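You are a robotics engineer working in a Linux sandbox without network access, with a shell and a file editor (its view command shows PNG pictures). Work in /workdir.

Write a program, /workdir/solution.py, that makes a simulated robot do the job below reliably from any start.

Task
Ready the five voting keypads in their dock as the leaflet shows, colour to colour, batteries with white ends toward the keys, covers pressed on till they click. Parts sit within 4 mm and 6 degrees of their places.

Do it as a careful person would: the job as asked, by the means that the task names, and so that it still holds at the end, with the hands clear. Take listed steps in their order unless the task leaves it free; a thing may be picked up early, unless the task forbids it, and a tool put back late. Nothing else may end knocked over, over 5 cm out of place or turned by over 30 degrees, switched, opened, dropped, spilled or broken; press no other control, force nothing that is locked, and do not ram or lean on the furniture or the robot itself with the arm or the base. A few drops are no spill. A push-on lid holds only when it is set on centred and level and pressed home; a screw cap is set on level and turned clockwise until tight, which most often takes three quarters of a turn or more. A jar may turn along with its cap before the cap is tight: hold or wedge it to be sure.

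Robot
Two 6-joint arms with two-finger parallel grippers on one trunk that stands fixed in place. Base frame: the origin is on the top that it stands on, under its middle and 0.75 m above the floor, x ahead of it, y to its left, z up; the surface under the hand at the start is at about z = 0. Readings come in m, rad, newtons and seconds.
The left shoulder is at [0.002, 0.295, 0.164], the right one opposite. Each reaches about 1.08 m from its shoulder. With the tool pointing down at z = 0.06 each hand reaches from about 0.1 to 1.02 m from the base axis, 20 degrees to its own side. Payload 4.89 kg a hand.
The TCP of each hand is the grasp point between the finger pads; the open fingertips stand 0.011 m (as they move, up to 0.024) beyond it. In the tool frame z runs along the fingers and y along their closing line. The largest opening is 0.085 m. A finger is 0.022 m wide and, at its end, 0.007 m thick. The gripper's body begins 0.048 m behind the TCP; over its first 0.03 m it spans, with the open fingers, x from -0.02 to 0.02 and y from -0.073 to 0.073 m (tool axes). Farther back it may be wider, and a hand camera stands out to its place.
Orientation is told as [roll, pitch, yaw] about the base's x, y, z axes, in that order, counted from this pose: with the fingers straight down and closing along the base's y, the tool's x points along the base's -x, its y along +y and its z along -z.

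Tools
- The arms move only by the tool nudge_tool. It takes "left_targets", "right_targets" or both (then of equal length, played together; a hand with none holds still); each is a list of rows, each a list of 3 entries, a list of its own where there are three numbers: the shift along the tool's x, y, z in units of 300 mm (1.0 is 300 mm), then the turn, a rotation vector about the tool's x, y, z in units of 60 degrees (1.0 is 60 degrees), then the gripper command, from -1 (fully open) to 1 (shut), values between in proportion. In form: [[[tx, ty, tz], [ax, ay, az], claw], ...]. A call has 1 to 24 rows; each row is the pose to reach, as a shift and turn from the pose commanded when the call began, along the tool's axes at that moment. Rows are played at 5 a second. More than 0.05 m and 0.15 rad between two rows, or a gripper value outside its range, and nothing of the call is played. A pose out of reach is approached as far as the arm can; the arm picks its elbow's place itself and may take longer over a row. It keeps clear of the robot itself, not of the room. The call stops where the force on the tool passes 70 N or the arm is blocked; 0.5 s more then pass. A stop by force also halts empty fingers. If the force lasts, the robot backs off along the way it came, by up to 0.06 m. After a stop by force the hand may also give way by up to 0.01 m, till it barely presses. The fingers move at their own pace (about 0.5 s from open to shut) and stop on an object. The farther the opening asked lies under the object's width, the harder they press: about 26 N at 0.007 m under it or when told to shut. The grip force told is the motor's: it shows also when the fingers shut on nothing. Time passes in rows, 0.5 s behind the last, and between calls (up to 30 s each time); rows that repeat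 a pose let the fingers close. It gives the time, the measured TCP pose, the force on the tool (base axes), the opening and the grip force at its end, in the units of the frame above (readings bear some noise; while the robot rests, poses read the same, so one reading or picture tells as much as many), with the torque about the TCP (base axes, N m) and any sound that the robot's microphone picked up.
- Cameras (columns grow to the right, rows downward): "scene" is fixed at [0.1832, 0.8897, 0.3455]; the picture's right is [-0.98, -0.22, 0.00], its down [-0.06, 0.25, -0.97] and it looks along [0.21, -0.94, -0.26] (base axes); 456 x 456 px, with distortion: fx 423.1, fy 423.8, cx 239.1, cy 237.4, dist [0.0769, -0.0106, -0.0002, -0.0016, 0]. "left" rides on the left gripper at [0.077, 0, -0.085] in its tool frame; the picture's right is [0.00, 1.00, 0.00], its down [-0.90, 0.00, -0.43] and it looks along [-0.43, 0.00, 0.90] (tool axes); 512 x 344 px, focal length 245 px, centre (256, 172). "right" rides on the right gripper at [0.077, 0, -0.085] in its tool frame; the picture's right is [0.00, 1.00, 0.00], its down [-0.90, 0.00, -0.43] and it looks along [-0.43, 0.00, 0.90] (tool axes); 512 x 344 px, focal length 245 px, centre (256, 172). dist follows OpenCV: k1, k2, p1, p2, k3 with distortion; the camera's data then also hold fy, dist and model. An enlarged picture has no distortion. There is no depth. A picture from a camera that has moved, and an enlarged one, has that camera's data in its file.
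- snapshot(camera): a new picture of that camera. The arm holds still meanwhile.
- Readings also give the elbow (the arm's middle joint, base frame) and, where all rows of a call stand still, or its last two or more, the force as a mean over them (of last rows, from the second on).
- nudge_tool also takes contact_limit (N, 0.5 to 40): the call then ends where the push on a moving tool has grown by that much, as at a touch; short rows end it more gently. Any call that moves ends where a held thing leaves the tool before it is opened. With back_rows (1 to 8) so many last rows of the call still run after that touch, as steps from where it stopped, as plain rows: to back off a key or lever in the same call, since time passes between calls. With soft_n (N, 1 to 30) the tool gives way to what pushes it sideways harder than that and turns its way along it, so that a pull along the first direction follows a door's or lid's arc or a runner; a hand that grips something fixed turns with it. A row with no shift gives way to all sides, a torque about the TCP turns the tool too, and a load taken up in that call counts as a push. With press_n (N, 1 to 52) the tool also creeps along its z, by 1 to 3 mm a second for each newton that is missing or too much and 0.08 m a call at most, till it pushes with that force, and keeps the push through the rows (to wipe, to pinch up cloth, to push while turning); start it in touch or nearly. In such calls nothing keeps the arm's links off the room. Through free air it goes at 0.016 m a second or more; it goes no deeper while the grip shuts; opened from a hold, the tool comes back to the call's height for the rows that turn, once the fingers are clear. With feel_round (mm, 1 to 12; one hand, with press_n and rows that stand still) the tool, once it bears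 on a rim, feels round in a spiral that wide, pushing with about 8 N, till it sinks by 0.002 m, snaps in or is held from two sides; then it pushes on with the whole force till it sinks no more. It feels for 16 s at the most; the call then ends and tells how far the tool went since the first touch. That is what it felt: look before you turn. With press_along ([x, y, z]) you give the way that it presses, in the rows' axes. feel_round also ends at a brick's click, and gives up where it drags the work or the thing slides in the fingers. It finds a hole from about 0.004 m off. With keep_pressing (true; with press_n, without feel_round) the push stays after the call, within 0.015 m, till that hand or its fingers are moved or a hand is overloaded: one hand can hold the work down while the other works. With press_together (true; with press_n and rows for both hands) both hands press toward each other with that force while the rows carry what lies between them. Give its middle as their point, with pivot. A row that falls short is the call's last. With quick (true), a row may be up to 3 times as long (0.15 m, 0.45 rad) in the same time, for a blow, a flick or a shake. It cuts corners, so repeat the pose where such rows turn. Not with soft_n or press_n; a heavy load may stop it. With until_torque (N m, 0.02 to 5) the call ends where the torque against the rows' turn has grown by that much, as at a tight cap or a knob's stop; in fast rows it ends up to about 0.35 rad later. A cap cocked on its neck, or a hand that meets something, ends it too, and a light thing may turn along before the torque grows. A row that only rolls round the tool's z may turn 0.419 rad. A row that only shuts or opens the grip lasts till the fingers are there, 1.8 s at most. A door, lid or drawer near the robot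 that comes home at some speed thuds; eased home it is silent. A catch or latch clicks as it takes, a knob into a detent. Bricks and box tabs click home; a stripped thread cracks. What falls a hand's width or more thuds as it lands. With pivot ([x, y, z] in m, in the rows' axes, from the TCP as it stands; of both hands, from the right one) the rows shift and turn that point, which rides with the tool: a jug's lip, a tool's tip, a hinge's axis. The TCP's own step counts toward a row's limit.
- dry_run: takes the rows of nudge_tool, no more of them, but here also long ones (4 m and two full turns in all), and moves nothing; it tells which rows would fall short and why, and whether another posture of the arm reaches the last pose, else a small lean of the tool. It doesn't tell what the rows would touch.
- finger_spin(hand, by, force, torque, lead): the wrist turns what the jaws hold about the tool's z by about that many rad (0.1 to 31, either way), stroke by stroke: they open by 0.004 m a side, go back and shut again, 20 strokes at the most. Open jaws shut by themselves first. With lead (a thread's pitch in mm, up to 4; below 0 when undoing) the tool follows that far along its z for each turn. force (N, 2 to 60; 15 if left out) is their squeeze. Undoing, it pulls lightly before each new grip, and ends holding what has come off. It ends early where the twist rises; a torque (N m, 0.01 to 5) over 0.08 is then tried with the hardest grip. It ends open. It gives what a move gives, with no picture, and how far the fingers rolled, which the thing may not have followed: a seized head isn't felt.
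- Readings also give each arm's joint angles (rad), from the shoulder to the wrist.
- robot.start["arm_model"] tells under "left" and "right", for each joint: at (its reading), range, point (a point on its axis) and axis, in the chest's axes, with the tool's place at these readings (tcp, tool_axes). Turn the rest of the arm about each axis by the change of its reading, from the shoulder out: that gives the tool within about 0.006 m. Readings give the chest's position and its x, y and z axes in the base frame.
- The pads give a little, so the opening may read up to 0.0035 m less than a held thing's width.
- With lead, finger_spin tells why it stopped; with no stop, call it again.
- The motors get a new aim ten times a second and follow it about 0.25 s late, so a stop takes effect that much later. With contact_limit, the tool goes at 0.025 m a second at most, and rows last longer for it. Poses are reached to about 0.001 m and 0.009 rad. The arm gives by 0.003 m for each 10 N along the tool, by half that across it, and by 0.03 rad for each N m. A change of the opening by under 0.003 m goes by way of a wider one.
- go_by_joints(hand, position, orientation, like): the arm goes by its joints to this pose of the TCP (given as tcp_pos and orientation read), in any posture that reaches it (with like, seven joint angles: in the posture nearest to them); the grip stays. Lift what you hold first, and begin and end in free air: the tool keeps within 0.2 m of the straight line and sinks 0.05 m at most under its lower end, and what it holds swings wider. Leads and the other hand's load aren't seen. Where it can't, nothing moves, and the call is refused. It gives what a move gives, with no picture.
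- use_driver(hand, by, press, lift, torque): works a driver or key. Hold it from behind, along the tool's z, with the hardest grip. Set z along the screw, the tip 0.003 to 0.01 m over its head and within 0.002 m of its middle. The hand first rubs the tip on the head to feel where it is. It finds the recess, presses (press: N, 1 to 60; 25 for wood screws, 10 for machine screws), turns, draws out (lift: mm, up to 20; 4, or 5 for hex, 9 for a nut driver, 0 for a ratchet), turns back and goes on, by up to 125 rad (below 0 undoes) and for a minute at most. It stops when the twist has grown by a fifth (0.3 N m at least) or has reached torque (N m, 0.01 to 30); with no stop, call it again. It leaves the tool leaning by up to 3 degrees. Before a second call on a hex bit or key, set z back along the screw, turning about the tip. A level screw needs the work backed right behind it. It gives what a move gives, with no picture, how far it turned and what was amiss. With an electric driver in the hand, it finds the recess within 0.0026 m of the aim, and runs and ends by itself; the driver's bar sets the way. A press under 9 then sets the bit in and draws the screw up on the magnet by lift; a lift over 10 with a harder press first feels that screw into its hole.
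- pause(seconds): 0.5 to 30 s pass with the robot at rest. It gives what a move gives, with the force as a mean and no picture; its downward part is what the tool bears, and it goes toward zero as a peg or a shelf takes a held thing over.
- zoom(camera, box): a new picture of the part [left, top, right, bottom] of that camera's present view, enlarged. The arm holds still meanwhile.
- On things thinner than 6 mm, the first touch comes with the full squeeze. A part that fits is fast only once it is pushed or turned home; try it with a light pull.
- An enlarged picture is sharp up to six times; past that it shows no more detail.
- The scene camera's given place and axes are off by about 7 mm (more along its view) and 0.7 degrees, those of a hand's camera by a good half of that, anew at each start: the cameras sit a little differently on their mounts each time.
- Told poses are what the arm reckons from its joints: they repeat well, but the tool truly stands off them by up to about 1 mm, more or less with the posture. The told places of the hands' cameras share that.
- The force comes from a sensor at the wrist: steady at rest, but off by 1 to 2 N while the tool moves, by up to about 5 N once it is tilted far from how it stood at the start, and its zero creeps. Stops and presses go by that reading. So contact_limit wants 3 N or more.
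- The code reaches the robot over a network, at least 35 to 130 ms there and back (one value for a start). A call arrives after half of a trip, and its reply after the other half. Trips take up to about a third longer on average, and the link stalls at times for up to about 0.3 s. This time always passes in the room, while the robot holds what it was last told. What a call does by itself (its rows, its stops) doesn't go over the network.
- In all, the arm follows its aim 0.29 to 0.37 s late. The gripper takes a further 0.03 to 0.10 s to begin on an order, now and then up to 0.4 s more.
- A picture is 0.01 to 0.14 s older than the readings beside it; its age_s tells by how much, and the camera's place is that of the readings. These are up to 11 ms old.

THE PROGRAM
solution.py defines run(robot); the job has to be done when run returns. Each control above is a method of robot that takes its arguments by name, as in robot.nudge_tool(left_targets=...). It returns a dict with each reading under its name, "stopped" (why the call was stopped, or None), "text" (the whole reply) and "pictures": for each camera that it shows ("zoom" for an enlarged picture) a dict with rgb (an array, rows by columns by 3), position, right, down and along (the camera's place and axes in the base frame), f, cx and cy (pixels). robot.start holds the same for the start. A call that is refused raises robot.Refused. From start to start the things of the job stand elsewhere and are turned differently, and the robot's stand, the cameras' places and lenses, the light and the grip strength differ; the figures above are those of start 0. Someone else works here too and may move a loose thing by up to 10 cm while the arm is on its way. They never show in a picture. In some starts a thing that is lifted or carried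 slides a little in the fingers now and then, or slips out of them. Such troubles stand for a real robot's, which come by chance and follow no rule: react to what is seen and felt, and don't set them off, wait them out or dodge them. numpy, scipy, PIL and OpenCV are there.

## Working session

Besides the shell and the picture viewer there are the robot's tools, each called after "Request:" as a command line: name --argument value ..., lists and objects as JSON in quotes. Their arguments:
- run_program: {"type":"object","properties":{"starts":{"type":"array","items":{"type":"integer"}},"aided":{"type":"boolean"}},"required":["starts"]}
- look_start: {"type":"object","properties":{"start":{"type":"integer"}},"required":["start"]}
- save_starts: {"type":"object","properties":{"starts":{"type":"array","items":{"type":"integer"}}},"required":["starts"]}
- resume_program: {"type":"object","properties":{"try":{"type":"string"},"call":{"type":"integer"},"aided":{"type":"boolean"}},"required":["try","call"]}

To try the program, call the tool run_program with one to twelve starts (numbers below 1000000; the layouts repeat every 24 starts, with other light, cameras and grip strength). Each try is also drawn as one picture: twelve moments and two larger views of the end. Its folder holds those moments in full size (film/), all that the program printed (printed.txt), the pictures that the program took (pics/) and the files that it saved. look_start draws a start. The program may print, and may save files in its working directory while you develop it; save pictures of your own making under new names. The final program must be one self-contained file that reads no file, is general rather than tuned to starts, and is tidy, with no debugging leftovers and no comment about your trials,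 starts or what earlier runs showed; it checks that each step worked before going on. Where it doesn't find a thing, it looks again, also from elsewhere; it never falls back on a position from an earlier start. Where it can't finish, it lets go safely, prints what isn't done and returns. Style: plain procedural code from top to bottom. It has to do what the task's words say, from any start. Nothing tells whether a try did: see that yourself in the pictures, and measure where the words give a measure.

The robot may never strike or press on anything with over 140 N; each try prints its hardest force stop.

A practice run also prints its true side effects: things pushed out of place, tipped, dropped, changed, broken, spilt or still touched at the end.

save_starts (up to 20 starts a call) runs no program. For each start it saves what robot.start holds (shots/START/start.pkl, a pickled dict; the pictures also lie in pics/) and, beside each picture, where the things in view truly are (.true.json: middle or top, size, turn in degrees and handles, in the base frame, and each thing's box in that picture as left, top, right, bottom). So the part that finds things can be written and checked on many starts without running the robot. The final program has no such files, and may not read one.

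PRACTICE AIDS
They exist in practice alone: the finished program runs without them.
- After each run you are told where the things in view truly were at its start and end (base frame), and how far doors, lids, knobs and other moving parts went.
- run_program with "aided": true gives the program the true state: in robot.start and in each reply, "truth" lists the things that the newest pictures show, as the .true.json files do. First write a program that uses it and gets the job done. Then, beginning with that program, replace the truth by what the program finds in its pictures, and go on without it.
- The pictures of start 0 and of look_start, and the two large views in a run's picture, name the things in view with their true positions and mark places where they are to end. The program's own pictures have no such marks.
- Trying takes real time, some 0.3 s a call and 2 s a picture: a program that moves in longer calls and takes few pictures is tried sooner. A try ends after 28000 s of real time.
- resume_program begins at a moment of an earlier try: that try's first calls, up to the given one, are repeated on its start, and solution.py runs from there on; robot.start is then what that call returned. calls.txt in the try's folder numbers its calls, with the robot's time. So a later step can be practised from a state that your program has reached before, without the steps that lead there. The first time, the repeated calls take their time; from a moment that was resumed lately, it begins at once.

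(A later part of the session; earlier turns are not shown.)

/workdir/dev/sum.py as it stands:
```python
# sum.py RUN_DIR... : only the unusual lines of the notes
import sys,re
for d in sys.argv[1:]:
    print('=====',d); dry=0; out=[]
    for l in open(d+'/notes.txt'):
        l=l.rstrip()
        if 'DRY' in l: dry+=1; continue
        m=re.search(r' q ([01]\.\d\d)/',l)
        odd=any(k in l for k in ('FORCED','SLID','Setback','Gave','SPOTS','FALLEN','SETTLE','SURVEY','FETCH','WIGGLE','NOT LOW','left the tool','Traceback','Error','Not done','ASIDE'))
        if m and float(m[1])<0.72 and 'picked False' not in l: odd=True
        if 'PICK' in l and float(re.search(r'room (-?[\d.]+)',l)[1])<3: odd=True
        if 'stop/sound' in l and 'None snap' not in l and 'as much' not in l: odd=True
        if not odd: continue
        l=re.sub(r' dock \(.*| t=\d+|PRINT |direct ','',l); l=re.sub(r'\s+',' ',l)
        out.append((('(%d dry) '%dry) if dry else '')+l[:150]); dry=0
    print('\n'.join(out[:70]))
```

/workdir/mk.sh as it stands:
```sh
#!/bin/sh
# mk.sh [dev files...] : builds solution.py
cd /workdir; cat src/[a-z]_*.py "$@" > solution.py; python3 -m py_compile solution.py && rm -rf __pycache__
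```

Request:
run_program --starts '[205,206,207,208,209,210,211,212,213,214,215,216]'

```text
start 205: the program ran to its end; ended at 836 s after 515 calls; force stops 0; side effects: none; picture: runs/033_start205/film.png
truly, at the start (base frame, m): keypad dock middle [0.35, 0.075, 0.009], turned -89.0 degrees; voting keypad middle [0.561, 0.337, 0.021], turned -95.0 degrees; voting keypad middle [0.224, 0.412, 0.02], turned 80.0 degrees; voting keypad middle [0.522, 0.15, 0.013], turned -105.0 degrees; voting keypad middle [0.159, 0.204, 0.013], turned 61.0 degrees; voting keypad middle [0.361, 0.351, 0.021], turned -142.0 degrees; battery middle [0.579, -0.008, 0.007], turned -172.0 degrees; battery middle [0.381, -0.215, 0.015], turned 103.0 degrees; battery cover middle [0.227, -0.404, 0.005], turned 164.0 degrees; battery middle [0.22, -0.293, 0.013], turned -170.0 degrees; battery middle [0.584, -0.166, 0.015], turned 77.0 degrees; battery cover middle [0.57, -0.297, 0.013], turned 96.0 degrees; battery middle [0.538, -0.09, 0.007], turned -106.0 degrees; battery middle [0.2, -0.197, 0.007], turned 123.0 degrees; battery cover middle [0.408, -0.334, 0.013], turned -90.0 degrees; battery middle [0.487, -0.185, 0.015], turned 140.0 degrees
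truly, at the end (base frame, m): keypad dock middle [0.35, 0.075, 0.009], turned -89.0 degrees; voting keypad middle [0.355, 0.222, 0.021], turned 1.0 degrees; voting keypad middle [0.356, 0.149, 0.021], turned 1.0 degrees; voting keypad middle [0.357, 0.075, 0.021], turned 1.0 degrees; voting keypad middle [0.358, 0.001, 0.021], turned 1.0 degrees; voting keypad middle [0.36, -0.073, 0.021], turned 1.0 degrees; battery middle [0.324, 0.01, 0.02], turned 1.0 degrees; battery cover middle [0.321, 0.222, 0.029], turned 1.0 degrees; battery cover middle [0.322, 0.149, 0.029], turned 1.0 degrees; battery middle [0.321, 0.231, 0.02], turned 1.0 degrees; battery cover middle [0.323, 0.075, 0.029], turned -179.0 degrees; battery middle [0.321, 0.212, 0.02], turned 2.0 degrees; battery cover middle [0.324, 0.0, 0.029], turned 1.0 degrees; battery cover middle [0.326, -0.073, 0.029], turned -179.0 degrees; keypad board middle [0.408, 0.365, 0.004], turned -90.0 degrees; keypad leaflet middle [0.735, 0.119, 0.133], turned -94.0 degrees
Setback: the blue keypad is not where it was.
Setback: the yellow keypad was not gripped.
All five keypads are ready in their dock.
real 1270 s, calls 515

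start 206: the program ran to its end; ended at 888 s after 537 calls; force stops 0; side effects: none; picture: runs/033_start206/film.png
truly, at the start (base frame, m): keypad dock middle [0.275, 0.085, 0.009], turned 149.0 degrees; voting keypad middle [0.476, 0.369, 0.021], turned -92.0 degrees; voting keypad middle [0.224, 0.42, 0.021], turned 58.0 degrees; voting keypad middle [0.548, 0.367, 0.021], turned -92.0 degrees; voting keypad middle [0.332, 0.373, 0.021], turned -92.0 degrees; voting keypad middle [0.404, 0.371, 0.021], turned -92.0 degrees; battery middle [0.397, -0.253, 0.015], turned -169.0 degrees; battery middle [0.224, -0.084, 0.007], turned 44.0 degrees; battery cover middle [0.231, -0.346, 0.013], turned -170.0 degrees; battery middle [0.561, 0.158, 0.007], turned -75.0 degrees; battery middle [0.654, -0.334, 0.007], turned 25.0 degrees; battery cover middle [0.485, -0.334, 0.013], turned 97.0 degrees; battery middle [0.223, -0.206, 0.013], turned 12.0 degrees; battery middle [0.169, -0.272, 0.007], turned 130.0 degrees; battery cover middle [0.374, -0.482, 0.005], turned -105.0 degrees; battery middle [0.462, -0.43, 0.007], turned -175.0 degrees
truly, at the end (base frame, m): keypad dock middle [0.275, 0.085, 0.009], turned 149.0 degrees; voting keypad middle [0.398, 0.003, 0.021], turned -121.0 degrees; voting keypad middle [0.335, 0.041, 0.021], turned -121.0 degrees; voting keypad middle [0.271, 0.079, 0.021], turned -121.0 degrees; voting keypad middle [0.208, 0.116, 0.021], turned -121.0 degrees; voting keypad middle [0.145, 0.155, 0.021], turned -121.0 degrees; battery middle [0.361, 0.065, 0.02], turned -121.0 degrees; battery cover middle [0.416, 0.032, 0.029], turned -121.0 degrees; battery middle [0.297, 0.103, 0.02], turned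 -121.0 degrees; battery cover middle [0.353, 0.07, 0.029], turned -121.0 degrees; battery middle [0.28, 0.113, 0.02], turned -121.0 degrees; battery cover middle [0.288, 0.108, 0.029], turned 59.0 degrees; battery middle [0.154, 0.189, 0.02], turned -120.0 degrees; battery cover middle [0.225, 0.145, 0.029], turned -121.0 degrees; battery cover middle [0.162, 0.184, 0.029], turned 59.0 degrees; keypad board middle [0.404, 0.371, 0.004], turned -92.0 degrees
Setback: the battery did not click in.
Setback: the yellow cover slipped out.
Setback: the red cover slipped out.
All five keypads are ready in their dock.
real 1283 s, calls 537

start 207: the program ran to its end; ended at 753 s after 496 calls; force stops 0; side effects: none; picture: runs/033_start207/film.png
truly, at the start (base frame, m): keypad dock middle [0.34, -0.03, 0.009], turned -90.0 degrees; voting keypad middle [0.541, 0.244, 0.021], turned -74.0 degrees; voting keypad middle [0.146, 0.256, 0.013], turned 74.0 degrees; voting keypad middle [0.516, -0.047, 0.013], turned 160.0 degrees; voting keypad middle [0.334, 0.272, 0.021], turned -91.0 degrees; voting keypad middle [0.406, 0.271, 0.021], turned -91.0 degrees; battery middle [0.234, -0.315, 0.015], turned -161.0 degrees; battery middle [0.294, -0.423, 0.015], turned -92.0 degrees; battery cover middle [0.498, -0.19, 0.005], turned -149.0 degrees; battery middle [0.172, -0.22, 0.007], turned -74.0 degrees; battery middle [0.517, -0.34, 0.015], turned 101.0 degrees; battery cover middle [0.529, -0.412, 0.013], turned -179.0 degrees; battery middle [0.543, -0.59, 0.007], turned -84.0 degrees; battery middle [0.169, -0.032, 0.007], turned -34.0 degrees; battery cover middle [0.645, -0.438, 0.005], turned 0.0 degrees; battery middle [0.545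, -0.523, 0.007], turned 17.0 degrees
truly, at the end (base frame, m): keypad dock middle [0.34, -0.03, 0.009], turned -90.0 degrees; voting keypad middle [0.348, 0.117, 0.021], turned 0.0 degrees; voting keypad middle [0.348, 0.044, 0.021], turned 0.0 degrees; voting keypad middle [0.348, -0.03, 0.021], turned 0.0 degrees; voting keypad middle [0.347, -0.104, 0.021], turned 0.0 degrees; voting keypad middle [0.347, -0.178, 0.021], turned 0.0 degrees; battery cover middle [0.314, 0.117, 0.029], turned 180.0 degrees; battery middle [0.313, -0.114, 0.02], turned 0.0 degrees; battery cover middle [0.314, 0.044, 0.029], turned 180.0 degrees; battery cover middle [0.314, -0.03, 0.029], turned -180.0 degrees; battery cover middle [0.313, -0.104, 0.029], turned 0.0 degrees; battery middle [0.314, -0.02, 0.02], turned 0.0 degrees; battery middle [0.313, -0.095, 0.02], turned 0.0 degrees; battery cover middle [0.313, -0.178, 0.029], turned 0.0 degrees; battery board middle [0.408, -0.36, 0.006], turned -90.0 degrees; keypad board middle [0.406, 0.271, 0.004], turned -91.0 degrees
All five keypads are ready in their dock.
real 1030 s, calls 496

start 208: the program ran to its end; ended at 723 s after 435 calls; force stops 0; side effects: none; picture: runs/033_start208/film.png
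truly, at the start (base frame, m): keypad dock middle [0.34, 0.07, 0.009], turned -90.0 degrees; voting keypad middle [0.489, 0.361, 0.021], turned -91.0 degrees; voting keypad middle [0.14, 0.178, 0.013], turned -7.0 degrees; voting keypad middle [0.561, 0.36, 0.021], turned -91.0 degrees; voting keypad middle [0.345, 0.364, 0.021], turned -91.0 degrees; voting keypad middle [0.52, 0.105, 0.013], turned 124.0 degrees; battery middle [0.401, -0.175, 0.015], turned 177.0 degrees; battery middle [0.616, -0.317, 0.007], turned -81.0 degrees; battery cover middle [0.12, 0.003, 0.005], turned 98.0 degrees; battery middle [0.398, -0.396, 0.011], turned 79.0 degrees; battery middle [0.443, -0.147, 0.015], turned 157.0 degrees; battery cover middle [0.661, -0.235, 0.005], turned 68.0 degrees; battery middle [0.535, -0.064, 0.007], turned -74.0 degrees; battery middle [0.459, -0.462, 0.007], turned -157.0 degrees; battery cover middle [0.208, -0.26, 0.011], turned 152.0 degrees; battery middle [0.544, -0.178, 0.015], turned 16.0 degrees
truly, at the end (base frame, m): keypad dock middle [0.34, 0.07, 0.009], turned -90.0 degrees; voting keypad middle [0.348, 0.218, 0.021], turned 0.0 degrees; voting keypad middle [0.347, 0.144, 0.021], turned 0.0 degrees; voting keypad middle [0.348, 0.07, 0.021], turned 0.0 degrees; voting keypad middle [0.348, -0.004, 0.021], turned 0.0 degrees; voting keypad middle [0.348, -0.078, 0.021], turned 0.0 degrees; battery middle [0.314, 0.079, 0.02], turned 0.0 degrees; battery cover middle [0.314, 0.218, 0.029], turned 0.0 degrees; battery middle [0.314, 0.005, 0.02], turned 0.0 degrees; battery cover middle [0.313, 0.144, 0.029], turned 0.0 degrees; battery middle [0.314, 0.227, 0.02], turned 0.0 degrees; battery cover middle [0.314, 0.07, 0.029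], turned 0.0 degrees; battery middle [0.314, 0.209, 0.02], turned 0.0 degrees; battery cover middle [0.314, -0.004, 0.029], turned 0.0 degrees; battery cover middle [0.314, -0.078, 0.029], turned -180.0 degrees; keypad board middle [0.417, 0.362, 0.004], turned -91.0 degrees
All five keypads are ready in their dock.
real 1034 s, calls 435

start 209: the program ran to its end; ended at 821 s after 496 calls; force stops 0; side effects: none; picture: runs/033_start209/film.png
truly, at the start (base frame, m): keypad dock middle [0.34, -0.03, 0.009], turned -90.0 degrees; voting keypad middle [0.472, 0.272, 0.021], turned -89.0 degrees; voting keypad middle [0.182, 0.238, 0.018], turned -4.0 degrees; voting keypad middle [0.591, 0.241, 0.02], turned -4.0 degrees; voting keypad middle [0.328, 0.269, 0.021], turned -89.0 degrees; voting keypad middle [0.53, 0.113, 0.013], turned -171.0 degrees; battery middle [0.488, -0.006, 0.007], turned 68.0 degrees; battery cover middle [0.264, -0.317, 0.013], turned 88.0 degrees; battery middle [0.326, -0.527, 0.007], turned -178.0 degrees; battery middle [0.155, 0.013, 0.007], turned 133.0 degrees; battery cover middle [0.63, -0.517, 0.005], turned -166.0 degrees; battery middle [0.628, -0.318, 0.007], turned -114.0 degrees; battery middle [0.188, -0.176, 0.007], turned 124.0 degrees; battery cover middle [0.408, -0.434, 0.013], turned -90.0 degrees; battery middle [0.452, -0.285, 0.015], turned -10.0 degrees; battery middle [0.512, -0.14, 0.007], turned -21.0 degrees
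truly, at the end (base frame, m): keypad dock middle [0.34, -0.03, 0.009], turned -90.0 degrees; voting keypad middle [0.348, 0.117, 0.021], turned 0.0 degrees; voting keypad middle [0.347, 0.044, 0.021], turned 0.0 degrees; voting keypad middle [0.348, -0.03, 0.021], turned 0.0 degrees; voting keypad middle [0.348, -0.105, 0.021], turned 0.0 degrees; voting keypad middle [0.347, -0.178, 0.021], turned 0.0 degrees; battery middle [0.314, -0.02, 0.02], turned 1.0 degrees; battery cover middle [0.314, 0.117, 0.029], turned 0.0 degrees; battery middle [0.314, -0.095, 0.02], turned 0.0 degrees; battery cover middle [0.313, 0.044, 0.029], turned -180.0 degrees; battery cover middle [0.314, -0.03, 0.029], turned -180.0 degrees; battery cover middle [0.314, -0.105, 0.029], turned 0.0 degrees; battery middle [0.314, -0.114, 0.02], turned 1.0 degrees; battery cover middle [0.313, -0.178, 0.029], turned 0.0 degrees; battery board middle [0.408, -0.36, 0.006], turned -90.0 degrees; keypad leaflet middle [0.737, -0.054, 0.133], turned -93.0 degrees
Setback: the battery slipped out.
All five keypads are ready in their dock.
real 1164 s, calls 496

start 210: the program ran to its end; ended at 784 s after 543 calls; force stops 0; side effects: none; picture: runs/033_start210/film.png
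truly, at the start (base frame, m): keypad dock middle [0.34, 0.067, 0.009], turned -91.0 degrees; voting keypad middle [0.489, 0.372, 0.021], turned -89.0 degrees; voting keypad middle [0.225, 0.308, 0.02], turned -9.0 degrees; voting keypad middle [0.518, 0.109, 0.013], turned -39.0 degrees; voting keypad middle [0.345, 0.368, 0.021], turned -89.0 degrees; voting keypad middle [0.12, 0.195, 0.013], turned -18.0 degrees; battery middle [0.473, -0.276, 0.016], turned 75.0 degrees; battery middle [0.148, -0.168, 0.007], turned 133.0 degrees; battery cover middle [0.336, -0.334, 0.013], turned -90.0 degrees; battery middle [0.36, -0.194, 0.015], turned -24.0 degrees; battery middle [0.435, -0.432, 0.007], turned 85.0 degrees; battery cover middle [0.537, -0.336, 0.013], turned -98.0 degrees; battery middle [0.343, -0.24, 0.017], turned -61.0 degrees; battery middle [0.5, -0.233, 0.015], turned 57.0 degrees; battery cover middle [0.275, -0.183, 0.013], turned -180.0 degrees; battery middle [0.299, -0.458, 0.007], turned 74.0 degrees
truly, at the end (base frame, m): keypad dock middle [0.34, 0.067, 0.009], turned -91.0 degrees; voting keypad middle [0.351, 0.215, 0.021], turned -1.0 degrees; voting keypad middle [0.349, 0.142, 0.021], turned -1.0 degrees; voting keypad middle [0.348, 0.067, 0.021], turned -1.0 degrees; voting keypad middle [0.346, -0.007, 0.021], turned -1.0 degrees; voting keypad middle [0.345, -0.081, 0.021], turned -1.0 degrees; battery middle [0.315, 0.133, 0.02], turned -1.0 degrees; battery middle [0.315, 0.152, 0.02], turned -1.0 degrees; battery cover middle [0.317, 0.215, 0.029], turned 179.0 degrees; battery middle [0.311, -0.071, 0.02], turned -1.0 degrees; battery cover middle [0.315, 0.143, 0.029], turned 179.0 degrees; battery middle [0.314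, 0.058, 0.02], turned -1.0 degrees; battery cover middle [0.314, 0.068, 0.029], turned -1.0 degrees; battery middle [0.312, -0.016, 0.02], turned -2.0 degrees; battery cover middle [0.312, -0.006, 0.029], turned 179.0 degrees; battery middle [0.314, 0.077, 0.02], turned -2.0 degrees
Setback: the battery slipped out.
Setback: the battery slipped out.
Setback: the right arm was held up.
All five keypads are ready in their dock.
real 1101 s, calls 543

start 211: the program ran to its end; ended at 721 s after 452 calls; force stops 0; side effects: none; picture: runs/033_start211/film.png
truly, at the start (base frame, m): keypad dock middle [0.316, 0.113, 0.009], turned -90.0 degrees; voting keypad middle [0.48, 0.415, 0.021], turned -90.0 degrees; voting keypad middle [0.297, 0.429, 0.021], turned -138.0 degrees; voting keypad middle [0.552, 0.415, 0.021], turned -90.0 degrees; voting keypad middle [0.487, 0.225, 0.013], turned -107.0 degrees; voting keypad middle [0.408, 0.415, 0.021], turned -90.0 degrees; battery middle [0.412, -0.297, 0.015], turned -156.0 degrees; battery cover middle [0.336, -0.284, 0.013], turned -90.0 degrees; battery middle [0.148, -0.058, 0.007], turned -69.0 degrees; battery middle [0.493, -0.103, 0.015], turned 8.0 degrees; battery cover middle [0.659, -0.401, 0.005], turned 30.0 degrees; battery middle [0.477, 0.053, 0.007], turned 21.0 degrees; battery middle [0.178, -0.114, 0.007], turned 54.0 degrees; battery cover middle [0.643, -0.259, 0.005], turned -110.0 degrees; battery middle [0.454, -0.434, 0.007], turned -170.0 degrees; battery middle [0.469, -0.04, 0.007], turned -158.0 degrees
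truly, at the end (base frame, m): keypad dock middle [0.316, 0.113, 0.009], turned -90.0 degrees; voting keypad middle [0.323, 0.26, 0.021], turned 0.0 degrees; voting keypad middle [0.323, 0.187, 0.021], turned 0.0 degrees; voting keypad middle [0.323, 0.113, 0.021], turned 0.0 degrees; voting keypad middle [0.324, 0.039, 0.021], turned 0.0 degrees; voting keypad middle [0.324, -0.035, 0.021], turned 0.0 degrees; battery middle [0.289, 0.104, 0.02], turned 0.0 degrees; battery cover middle [0.289, 0.26, 0.029], turned -180.0 degrees; battery middle [0.289, 0.178, 0.02], turned 0.0 degrees; battery cover middle [0.289, 0.187, 0.029], turned 1.0 degrees; battery middle [0.289, 0.123, 0.02], turned 0.0 degrees; battery cover middle [0.289, 0.113, 0.029], turned -180.0 degrees; battery middle [0.289, 0.251, 0.02], turned 1.0 degrees; battery cover middle [0.29, 0.039, 0.029], turned 0.0 degrees; battery cover middle [0.29, -0.035, 0.029], turned 1.0 degrees; keypad board middle [0.408, 0.415, 0.004], turned -90.0 degrees
All five keypads are ready in their dock.
real 1069 s, calls 452

start 212: the program ran to its end; ended at 745 s after 460 calls; force stops 0; side effects: none; picture: runs/033_start212/film.png
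truly, at the start (base frame, m): keypad dock middle [0.34, 0.07, 0.009], turned -90.0 degrees; voting keypad middle [0.515, 0.184, 0.013], turned -55.0 degrees; voting keypad middle [0.222, 0.431, 0.02], turned -162.0 degrees; voting keypad middle [0.489, 0.321, 0.021], turned 8.0 degrees; voting keypad middle [0.152, 0.21, 0.013], turned 131.0 degrees; battery middle [0.31, -0.334, 0.015], turned 90.0 degrees; battery middle [0.362, -0.348, 0.015], turned -167.0 degrees; battery middle [0.564, -0.179, 0.015], turned -157.0 degrees; battery middle [0.432, -0.473, 0.007], turned 112.0 degrees; battery cover middle [0.508, -0.326, 0.013], turned -162.0 degrees; battery middle [0.476, -0.088, 0.007], turned 127.0 degrees; battery middle [0.499, -0.174, 0.015], turned 16.0 degrees; battery cover middle [0.649, -0.187, 0.005], turned 162.0 degrees; battery middle [0.656, -0.325, 0.007], turned 28.0 degrees; battery middle [0.577, -0.077, 0.007], turned 50.0 degrees; battery cover middle [0.266, -0.453, 0.005], turned -25.0 degrees
truly, at the end (base frame, m): keypad dock middle [0.34, 0.07, 0.009], turned -90.0 degrees; voting keypad middle [0.348, 0.218, 0.021], turned 0.0 degrees; voting keypad middle [0.348, 0.144, 0.021], turned 0.0 degrees; voting keypad middle [0.348, 0.07, 0.021], turned 0.0 degrees; voting keypad middle [0.347, -0.004, 0.021], turned 0.0 degrees; voting keypad middle [0.348, -0.078, 0.021], turned 0.0 degrees; battery cover middle [0.314, 0.218, 0.029], turned 0.0 degrees; battery middle [0.314, 0.06, 0.02], turned -1.0 degrees; battery cover middle [0.314, 0.144, 0.029], turned 180.0 degrees; battery middle [0.314, 0.079, 0.02], turned 0.0 degrees; battery middle [0.313, -0.014, 0.02], turned 0.0 degrees; battery cover middle [0.314, 0.07,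 0.029], turned 0.0 degrees; battery middle [0.313, 0.005, 0.02], turned 1.0 degrees; battery cover middle [0.313, -0.004, 0.029], turned 180.0 degrees; battery middle [0.314, 0.154, 0.02], turned 0.0 degrees; battery cover middle [0.314, -0.078, 0.029], turned 0.0 degrees
All five keypads are ready in their dock.
real 1006 s, calls 460

start 213: the program ran to its end; ended at 822 s after 512 calls; force stops 0; side effects: none; picture: runs/033_start213/film.png
truly, at the start (base frame, m): keypad dock middle [0.306, 0.056, 0.009], turned -179.0 degrees; voting keypad middle [0.479, 0.264, 0.021], turned -93.0 degrees; voting keypad middle [0.22, 0.314, 0.021], turned -4.0 degrees; voting keypad middle [0.553, 0.206, 0.021], turned 79.0 degrees; voting keypad middle [0.335, 0.271, 0.021], turned -93.0 degrees; voting keypad middle [0.407, 0.267, 0.021], turned -93.0 degrees; battery middle [0.366, -0.142, 0.007], turned -164.0 degrees; battery middle [0.401, -0.178, 0.007], turned 177.0 degrees; battery cover middle [0.269, -0.362, 0.013], turned 101.0 degrees; battery middle [0.193, -0.147, 0.007], turned 147.0 degrees; battery middle [0.507, -0.078, 0.007], turned 37.0 degrees; battery cover middle [0.65, -0.276, 0.005], turned 69.0 degrees; battery middle [0.597, -0.417, 0.007], turned 97.0 degrees; battery middle [0.528, -0.177, 0.007], turned 155.0 degrees; battery middle [0.286, -0.274, 0.015], turned -151.0 degrees; battery middle [0.297, -0.444, 0.015], turned -123.0 degrees
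truly, at the end (base frame, m): keypad dock middle [0.306, 0.056, 0.009], turned -179.0 degrees; voting keypad middle [0.454, 0.05, 0.021], turned -89.0 degrees; voting keypad middle [0.38, 0.05, 0.021], turned -89.0 degrees; voting keypad middle [0.306, 0.049, 0.021], turned -89.0 degrees; voting keypad middle [0.232, 0.049, 0.021], turned -89.0 degrees; voting keypad middle [0.158, 0.047, 0.021], turned -89.0 degrees; battery cover middle [0.454, 0.084, 0.029], turned -90.0 degrees; battery middle [0.241, 0.083, 0.02], turned -90.0 degrees; battery cover middle [0.38, 0.084, 0.029], turned -89.0 degrees; battery middle [0.389, 0.084, 0.02], turned -89.0 degrees; battery cover middle [0.306, 0.083, 0.029], turned -90.0 degrees; battery middle [0.148, 0.081, 0.02], turned -89.0 degrees; battery cover middle [0.231, 0.083, 0.029], turned -89.0 degrees; battery middle [0.167, 0.082, 0.02], turned -90.0 degrees; battery cover middle [0.158, 0.081, 0.029], turned 91.0 degrees; keypad board middle [0.407, 0.267, 0.004], turned -93.0 degrees
All five keypads are ready in their dock.
real 1164 s, calls 512

start 214: the program ran to its end; ended at 802 s after 491 calls; force stops 0; side effects: none; picture: runs/033_start214/film.png
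truly, at the start (base frame, m): keypad dock middle [0.319, 0.116, 0.009], turned -91.0 degrees; voting keypad middle [0.52, 0.276, 0.013], turned -171.0 degrees; voting keypad middle [0.219, 0.399, 0.02], turned 106.0 degrees; voting keypad middle [0.556, 0.388, 0.021], turned 14.0 degrees; voting keypad middle [0.334, 0.417, 0.021], turned -89.0 degrees; voting keypad middle [0.406, 0.418, 0.021], turned -89.0 degrees; battery middle [0.508, 0.126, 0.007], turned -58.0 degrees; battery middle [0.479, -0.2, 0.017], turned -71.0 degrees; battery cover middle [0.4, -0.119, 0.013], turned -160.0 degrees; battery middle [0.658, -0.142, 0.007], turned -17.0 degrees; battery middle [0.624, -0.207, 0.007], turned 72.0 degrees; battery cover middle [0.552, -0.284, 0.013], turned -90.0 degrees; battery middle [0.506, 0.064, 0.007], turned 5.0 degrees; battery middle [0.186, -0.108, 0.007], turned 41.0 degrees; battery cover middle [0.638, -0.36, 0.005], turned -77.0 degrees; battery middle [0.517, -0.018, 0.007], turned -175.0 degrees
truly, at the end (base frame, m): keypad dock middle [0.319, 0.116, 0.009], turned -91.0 degrees; voting keypad middle [0.329, 0.264, 0.021], turned -1.0 degrees; voting keypad middle [0.328, 0.19, 0.021], turned -1.0 degrees; voting keypad middle [0.327, 0.116, 0.021], turned -1.0 degrees; voting keypad middle [0.325, 0.042, 0.021], turned -1.0 degrees; voting keypad middle [0.325, -0.032, 0.021], turned -1.0 degrees; battery middle [0.294, 0.2, 0.02], turned -1.0 degrees; battery cover middle [0.295, 0.264, 0.029], turned 179.0 degrees; battery cover middle [0.294, 0.191, 0.029], turned 179.0 degrees; battery cover middle [0.293, 0.116, 0.029], turned 179.0 degrees; battery middle [0.294, 0.181, 0.02], turned 0.0 degrees; battery cover middle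 [0.291, 0.042, 0.029], turned 179.0 degrees; battery middle [0.292, 0.107, 0.02], turned -1.0 degrees; battery cover middle [0.291, -0.031, 0.029], turned 179.0 degrees; keypad board middle [0.406, 0.418, 0.004], turned -89.0 degrees; keypad leaflet middle [0.731, 0.114, 0.133], turned -91.0 degrees
All five keypads are ready in their dock.
real 1128 s, calls 491

start 215: the program ran to its end; ended at 721 s after 438 calls; force stops 0; side effects: none; picture: runs/033_start215/film.png
truly, at the start (base frame, m): keypad dock middle [0.401, 0.057, 0.009], turned 178.0 degrees; voting keypad middle [0.188, 0.252, 0.013], turned 112.0 degrees; voting keypad middle [0.508, 0.332, 0.021], turned -123.0 degrees; voting keypad middle [0.336, 0.365, 0.021], turned -90.0 degrees; voting keypad middle [0.408, 0.365, 0.021], turned -90.0 degrees; battery middle [0.37, -0.35, 0.015], turned 114.0 degrees; battery middle [0.165, -0.02, 0.007], turned -79.0 degrees; battery cover middle [0.635, -0.282, 0.005], turned 7.0 degrees; battery middle [0.477, -0.184, 0.015], turned -179.0 degrees; battery middle [0.596, -0.087, 0.007], turned -80.0 degrees; battery cover middle [0.446, -0.462, 0.005], turned -12.0 degrees; battery middle [0.279, -0.341, 0.015], turned 9.0 degrees; battery middle [0.187, -0.183, 0.007], turned 69.0 degrees; battery cover middle [0.585, -0.185, 0.013], turned 6.0 degrees; battery middle [0.231, -0.429, 0.007], turned -123.0 degrees; battery middle [0.537, -0.418, 0.007], turned -42.0 degrees
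truly, at the end (base frame, m): keypad dock middle [0.401, 0.057, 0.009], turned 178.0 degrees; voting keypad middle [0.549, 0.046, 0.021], turned -92.0 degrees; voting keypad middle [0.475, 0.048, 0.021], turned -92.0 degrees; voting keypad middle [0.401, 0.049, 0.021], turned -92.0 degrees; voting keypad middle [0.327, 0.051, 0.021], turned -92.0 degrees; voting keypad middle [0.253, 0.053, 0.021], turned -92.0 degrees; battery middle [0.338, 0.085, 0.02], turned -92.0 degrees; battery cover middle [0.55, 0.08, 0.029], turned -92.0 degrees; battery middle [0.467, 0.082, 0.02], turned -92.0 degrees; battery cover middle [0.476, 0.082, 0.029], turned 88.0 degrees; battery cover middle [0.402, 0.083, 0.029], turned -92.0 degrees; battery cover middle [0.328, 0.085, 0.029], turned 89.0 degrees; battery middle [0.485, 0.082, 0.02], turned -92.0 degrees; battery cover middle [0.254, 0.087, 0.029], turned -91.0 degrees; keypad leaflet middle [0.753, 0.049, 0.133], turned -89.0 degrees; keypad board middle [0.408, 0.365, 0.004], turned -90.0 degrees
All five keypads are ready in their dock.
real 1022 s, calls 438

start 216: the program ran to its end; ended at 717 s after 425 calls; force stops 0; side effects: none; picture: runs/033_start216/film.png
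truly, at the start (base frame, m): keypad dock middle [0.445, 0.02, 0.009], turned 96.0 degrees; voting keypad middle [0.465, 0.318, 0.021], turned -88.0 degrees; voting keypad middle [0.252, 0.14, 0.013], turned -51.0 degrees; voting keypad middle [0.537, 0.32, 0.021], turned -88.0 degrees; voting keypad middle [0.321, 0.314, 0.021], turned -88.0 degrees; voting keypad middle [0.393, 0.316, 0.021], turned -88.0 degrees; battery middle [0.259, -0.4, 0.015], turned 177.0 degrees; battery cover middle [0.264, -0.325, 0.013], turned -161.0 degrees; battery middle [0.434, -0.364, 0.015], turned -87.0 degrees; battery middle [0.326, -0.377, 0.015], turned 100.0 degrees; battery cover middle [0.604, -0.509, 0.005], turned -54.0 degrees; battery middle [0.54, -0.232, 0.015], turned -90.0 degrees; battery middle [0.141, -0.013, 0.007], turned 129.0 degrees; battery cover middle [0.646, -0.388, 0.005], turned 10.0 degrees; battery middle [0.502, -0.309, 0.015], turned 61.0 degrees; battery middle [0.575, -0.297, 0.015], turned -126.0 degrees
truly, at the end (base frame, m): keypad dock middle [0.446, 0.02, 0.009], turned 96.0 degrees; voting keypad middle [0.456, -0.128, 0.021], turned -174.0 degrees; voting keypad middle [0.447, -0.054, 0.021], turned -174.0 degrees; voting keypad middle [0.438, 0.019, 0.021], turned -173.0 degrees; voting keypad middle [0.431, 0.094, 0.021], turned -174.0 degrees; voting keypad middle [0.422, 0.166, 0.021], turned -173.0 degrees; battery middle [0.49, -0.133, 0.02], turned -174.0 degrees; battery cover middle [0.489, -0.124, 0.029], turned 6.0 degrees; battery cover middle [0.481, -0.05, 0.029], turned 7.0 degrees; battery middle [0.482, -0.059, 0.02], turned -174.0 degrees; battery cover middle [0.472, 0.023, 0.029], turned -173.0 degrees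; battery cover middle [0.465, 0.098, 0.029], turned -173.0 degrees; battery middle [0.488, -0.115, 0.02], turned -173.0 degrees; battery middle [0.463, 0.107, 0.02], turned -174.0 degrees; battery cover middle [0.455, 0.17, 0.029], turned 7.0 degrees; battery board middle [0.408, -0.31, 0.006], turned -90.0 degrees
All five keypads are ready in their dock.
real 976 s, calls 425
```

```bash
cd /workdir; python3 dev/sum.py runs/033_start{205,206,210} | grep -v "room 3\.[0-9]\|WIGGLE" | cut -c1-150 | head -50; grep -B9 -A9 "did not click" runs/033_start206/notes.txt | cut -c1-150
```

```text
===== runs/033_start205
(2 dry) [117] Setback: the blue keypad is not where it was.
[120] SPOTS keypad blue [[ 93.6 179.91 20. ]]
[126] FALLEN keypad blue ('(94.1 189.0 -0.9|-0.0 0.3 62.6)', '0.89') q 0.90/60
[143] PICK yellow keypad -> ('yellow', 0) right cost 8.4 room 7.0 FETCH (227.6 411.2 8.9|-10.9 -2.3 80.0) grip (12.0 -4.2 32.6|168.5 0.0 180.0)
[151] Setback: the yellow keypad was not gripped.
[156] SPOTS keypad yellow [[226.04 401.3 20. ]]
[164] FALLEN keypad yellow ('(225.1 412.2 6.3|-10.7 -2.1 80.1)', '0.82') q 0.82/60
[164] PICK yellow keypad -> ('yellow', 0) right cost 9.2 room 7.0 FETCH fallen (225.1 412.2 6.3|-10.7 -2.1 80.1) grip (12.0 -4.2 32.6|-168.5 0.0 0.0)
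(1 dry) [166] PICK yellow keypad -> ('yellow', 0) right cost 11.2 room 7.0 FETCH fallen (225.1 412.2 6.3|-10.7 -2.1 80.1) grip (22.0 -4.2 32.6|168.5 0
(1 dry) [168] PICK yellow keypad -> ('yellow', 0) right cost 12.5 room 7.0 FETCH fallen (225.1 412.2 6.3|-10.7 -2.1 80.1) grip (22.0 -4.2 32.6|-168.5 
(1 dry) [170] PICK yellow keypad -> ('yellow', 0) right cost 12.6 room 7.0 FETCH fallen (225.1 412.2 6.3|-10.7 -2.1 80.1) grip (9.8 -4.2 34.4|168.3 11
(1 dry) [172] PICK yellow keypad -> ('yellow', 0) right cost 12.9 room 7.0 FETCH fallen (225.1 412.2 6.3|-10.7 -2.1 80.1) grip (9.8 -4.2 34.4|-168.3 -
(1 dry) [174] PICK yellow keypad -> ('yellow', 0) right cost 13.0 room 7.0 FETCH fallen (225.1 412.2 6.3|-10.7 -2.1 80.1) grip (12.0 -4.2 24.6|168.5 0
(1 dry) [176] PICK yellow keypad -> ('yellow', 0) right cost 13.3 room 7.0 FETCH fallen (225.1 412.2 6.3|-10.7 -2.1 80.1) grip (12.0 -4.2 24.6|-168.5 
(1 dry) [178] PICK yellow keypad -> ('yellow', 0) right cost 13.3 room 7.0 FETCH fallen (225.1 412.2 6.3|-10.7 -2.1 80.1) grip (35.0 -4.2 32.6|168.5 0
[186] ASIDE
(1 dry) [482] PICK red cover -> ('red', 0) left cost 8.7 room 7.0 FETCH (226.4 -404.2 -0.3|-0.0 -0.0 163.6) grip (0.0 0.0 20.2|180.0 0.0 -90.0)
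(1 dry) [490] PICK red cover -> ('red', 0) left cost 9.3 room 7.0 FETCH (226.4 -404.2 -0.3|-0.0 -0.0 163.6) grip (0.0 0.0 20.2|180.0 0.0 90.0)
(1 dry) [493] PICK red cover -> ('red', 0) left cost 11.1 room 1.4 (226.4 -404.2 -0.3|-0.0 -0.0 163.6) grip (19.0 0.0 23.4|180.0 0.0 180.0)
===== runs/033_start206
[268] inhand [ -14.15 0.95 -1.03 0.05 -196.06 -0.67] q 0.54/51
[278] Setback: the battery did not click in.
[282] SPOTS battery teal [[417.2 48.93 20. ]]
[286] FALLEN battery teal ('(417.0 49.3 21.6|-1.0 23.4 -124.8)', '0.82') q 0.82/60
[286] PICK battery -> ('red', -1) right cost 8.7 room 7.0 FETCH fallen (417.0 49.3 21.6|-1.0 23.4 -124.8) grip (-16.8 0.0 30.2|180.0 11.5 180.0)
[293] ASIDE
[462] stop/sound: stopped in row 18 (left hand): the held thing left the tool; the commanded pose is now the measured one None
[462] Setback: the yellow cover slipped out.
[465] SPOTS cover yellow [[ 419.65 -190.12 20. ]]
[469] FALLEN cover yellow ('(424.3 -193.9 9.6|-0.1 -0.6 7.4)', '0.98') q 0.98/30
[494] stop/sound: stopped in row 20 (left hand): the held thing left the tool; the commanded pose is now the measured one None
[494] Setback: the red cover slipped out.
[497] SPOTS cover red [[ 291.88 -136.26 20. ]]
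[501] FALLEN cover red ('(293.2 -133.0 6.4|-3.5 -8.4 -66.6)', '1.00') q 1.00/30
===== runs/033_start210
(2 dry) [175] stop/sound: stopped in row 15 (right hand): the held thing left the tool; the commanded pose is now the measured one None
[175] Setback: the battery slipped out.
[178] SPOTS battery teal [[447.76 29.81 20. ]]
[182] FALLEN battery teal ('(449.5 24.6 0.3|0.7 -0.8 -79.1)', '0.90') q 0.96/60
[228] Setback: the battery slipped out.
[229] stop/sound: stopped in row 1 (right hand): the held thing left the tool; the commanded pose is now the measured one None
[229] Setback: the right arm was held up.
[232] SPOTS battery teal [[ 629.96 -348.38 20. ]]
[236] FALLEN battery teal ('(632.7 -345.7 0.4|-0.0 -0.1 44.4)', '1.00') q 1.00/60
(9 dry) [359] PICK battery -> ('orange', -1) right cost 10.2 room 7.0 FETCH (298.3 -458.7 -0.0|0.0 -0.0 74.3) grip (2.8 0.0 28.5|180.0 -11.5 180.0)
(1 dry) [361] PICK battery -> ('orange', -1) right cost 10.2 room 7.0 FETCH (298.3 -458.7 -0.0|0.0 -0.0 74.3) grip (-2.8 0.0 28.5|180.0 11.5 180.0)
(1 dry) [363] PICK battery -> ('orange', -1) right cost 10.5 room 7.0 FETCH (298.3 -458.7 -0.0|0.0 -0.0 74.3) grip (0.0 0.0 23.6|180.0 0.0 -90.0)
(1 dry) [367] PICK battery -> ('orange', -1) right cost 10.5 room 7.0 FETCH (298.3 -458.7 -0.0|0.0 -0.0 74.3) grip (-2.8 0.0 28.5|180.0 -11.5 -0.0)
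(1 dry) [369] PICK battery -> ('orange', -1) right cost 10.5 room 7.0 FETCH (298.3 -458.7 -0.0|0.0 -0.0 74.3) grip (2.8 -0.0 28.5|180.0 11.5 -0.0)
[255]    press 14 [-0.43 -0.44  6.6 ] [-1.5 -4.  13.5] tipz 25.3 snap
[257] PICK battery -> ('red', -1) right cost 0.3 room 7.0 direct  (519.4 -209.2 8.0|-0.0 -0.0 63.7) grip (0.0 0.0 28.5|180.0 0.0 180.0) t=434
[263]    felt [-0.42 -0.71 -0.65] [0.7 0.1 0.4] tipz 13.6  
[265]   picked True [ -0.15   1.11  -0.05  -0.02   0.65 -40.93] q 1.00/2 w 14.5
[268]   inhand [ -14.15    0.95   -1.03    0.05 -196.06   -0.67] q 0.54/51
[269]   keypad [ 0.08 -0.34  0.58 -0.57 -1.1  -2.73] q 0.83/1
[272]    felt [ 0.49 -0.25  0.21] [ 0.7 -0.7  1.1] tipz 30.5  
[276]    felt [ 0.27 -0.04 -9.4 ] [0.6 0.1 1.2] tipz 34.6 touch 
[277]    press 14 [0.5  0.05 0.5 ] [-2.3 -3.2 15. ] tipz 34.1 
[278] PRINT Setback: the battery did not click in.
[282] REVIEW missing [('battery', 'teal')] dock (275.1 84.6 -0.5|-0.0 0.3 -121.2)
[282]  SPOTS battery teal [[417.2   48.93  20.  ]]
[286]  FALLEN battery teal ('(417.0 49.3 21.6|-1.0 23.4 -124.8)', '0.82') q 0.82/60
[286] PICK battery -> ('red', -1) right cost 8.7 room 7.0 FETCH fallen (417.0 49.3 21.6|-1.0 23.4 -124.8) grip (-16.8 0.0 30.2|180.0 11.5 180.0) t=482
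[291]    felt [ 0.27  0.91 -0.02] [ 0.4 -0.2  0.8] tipz 32.4  
[293]   picked True [ 0.65 -0.08  0.15 -0.   -7.95 -8.39] q 0.96/1 w 14.5
[293] ASIDE
[296]    felt [-0.81  0.39 -5.39] [0.3 0.2 1.2] tipz 5.5 touch 
[298]   aside at [475.   5.   0.]
```

```bash
cd /workdir && ./mk.sh && python3 dev/names.py; diff solution.py tmp/tidy_v5.py && echo same; wc solution.py; awk 'length>120' solution.py | wc -l
```

```text
undefined []
unused ['run']
same
 1873 11273 86172 solution.py
0
```

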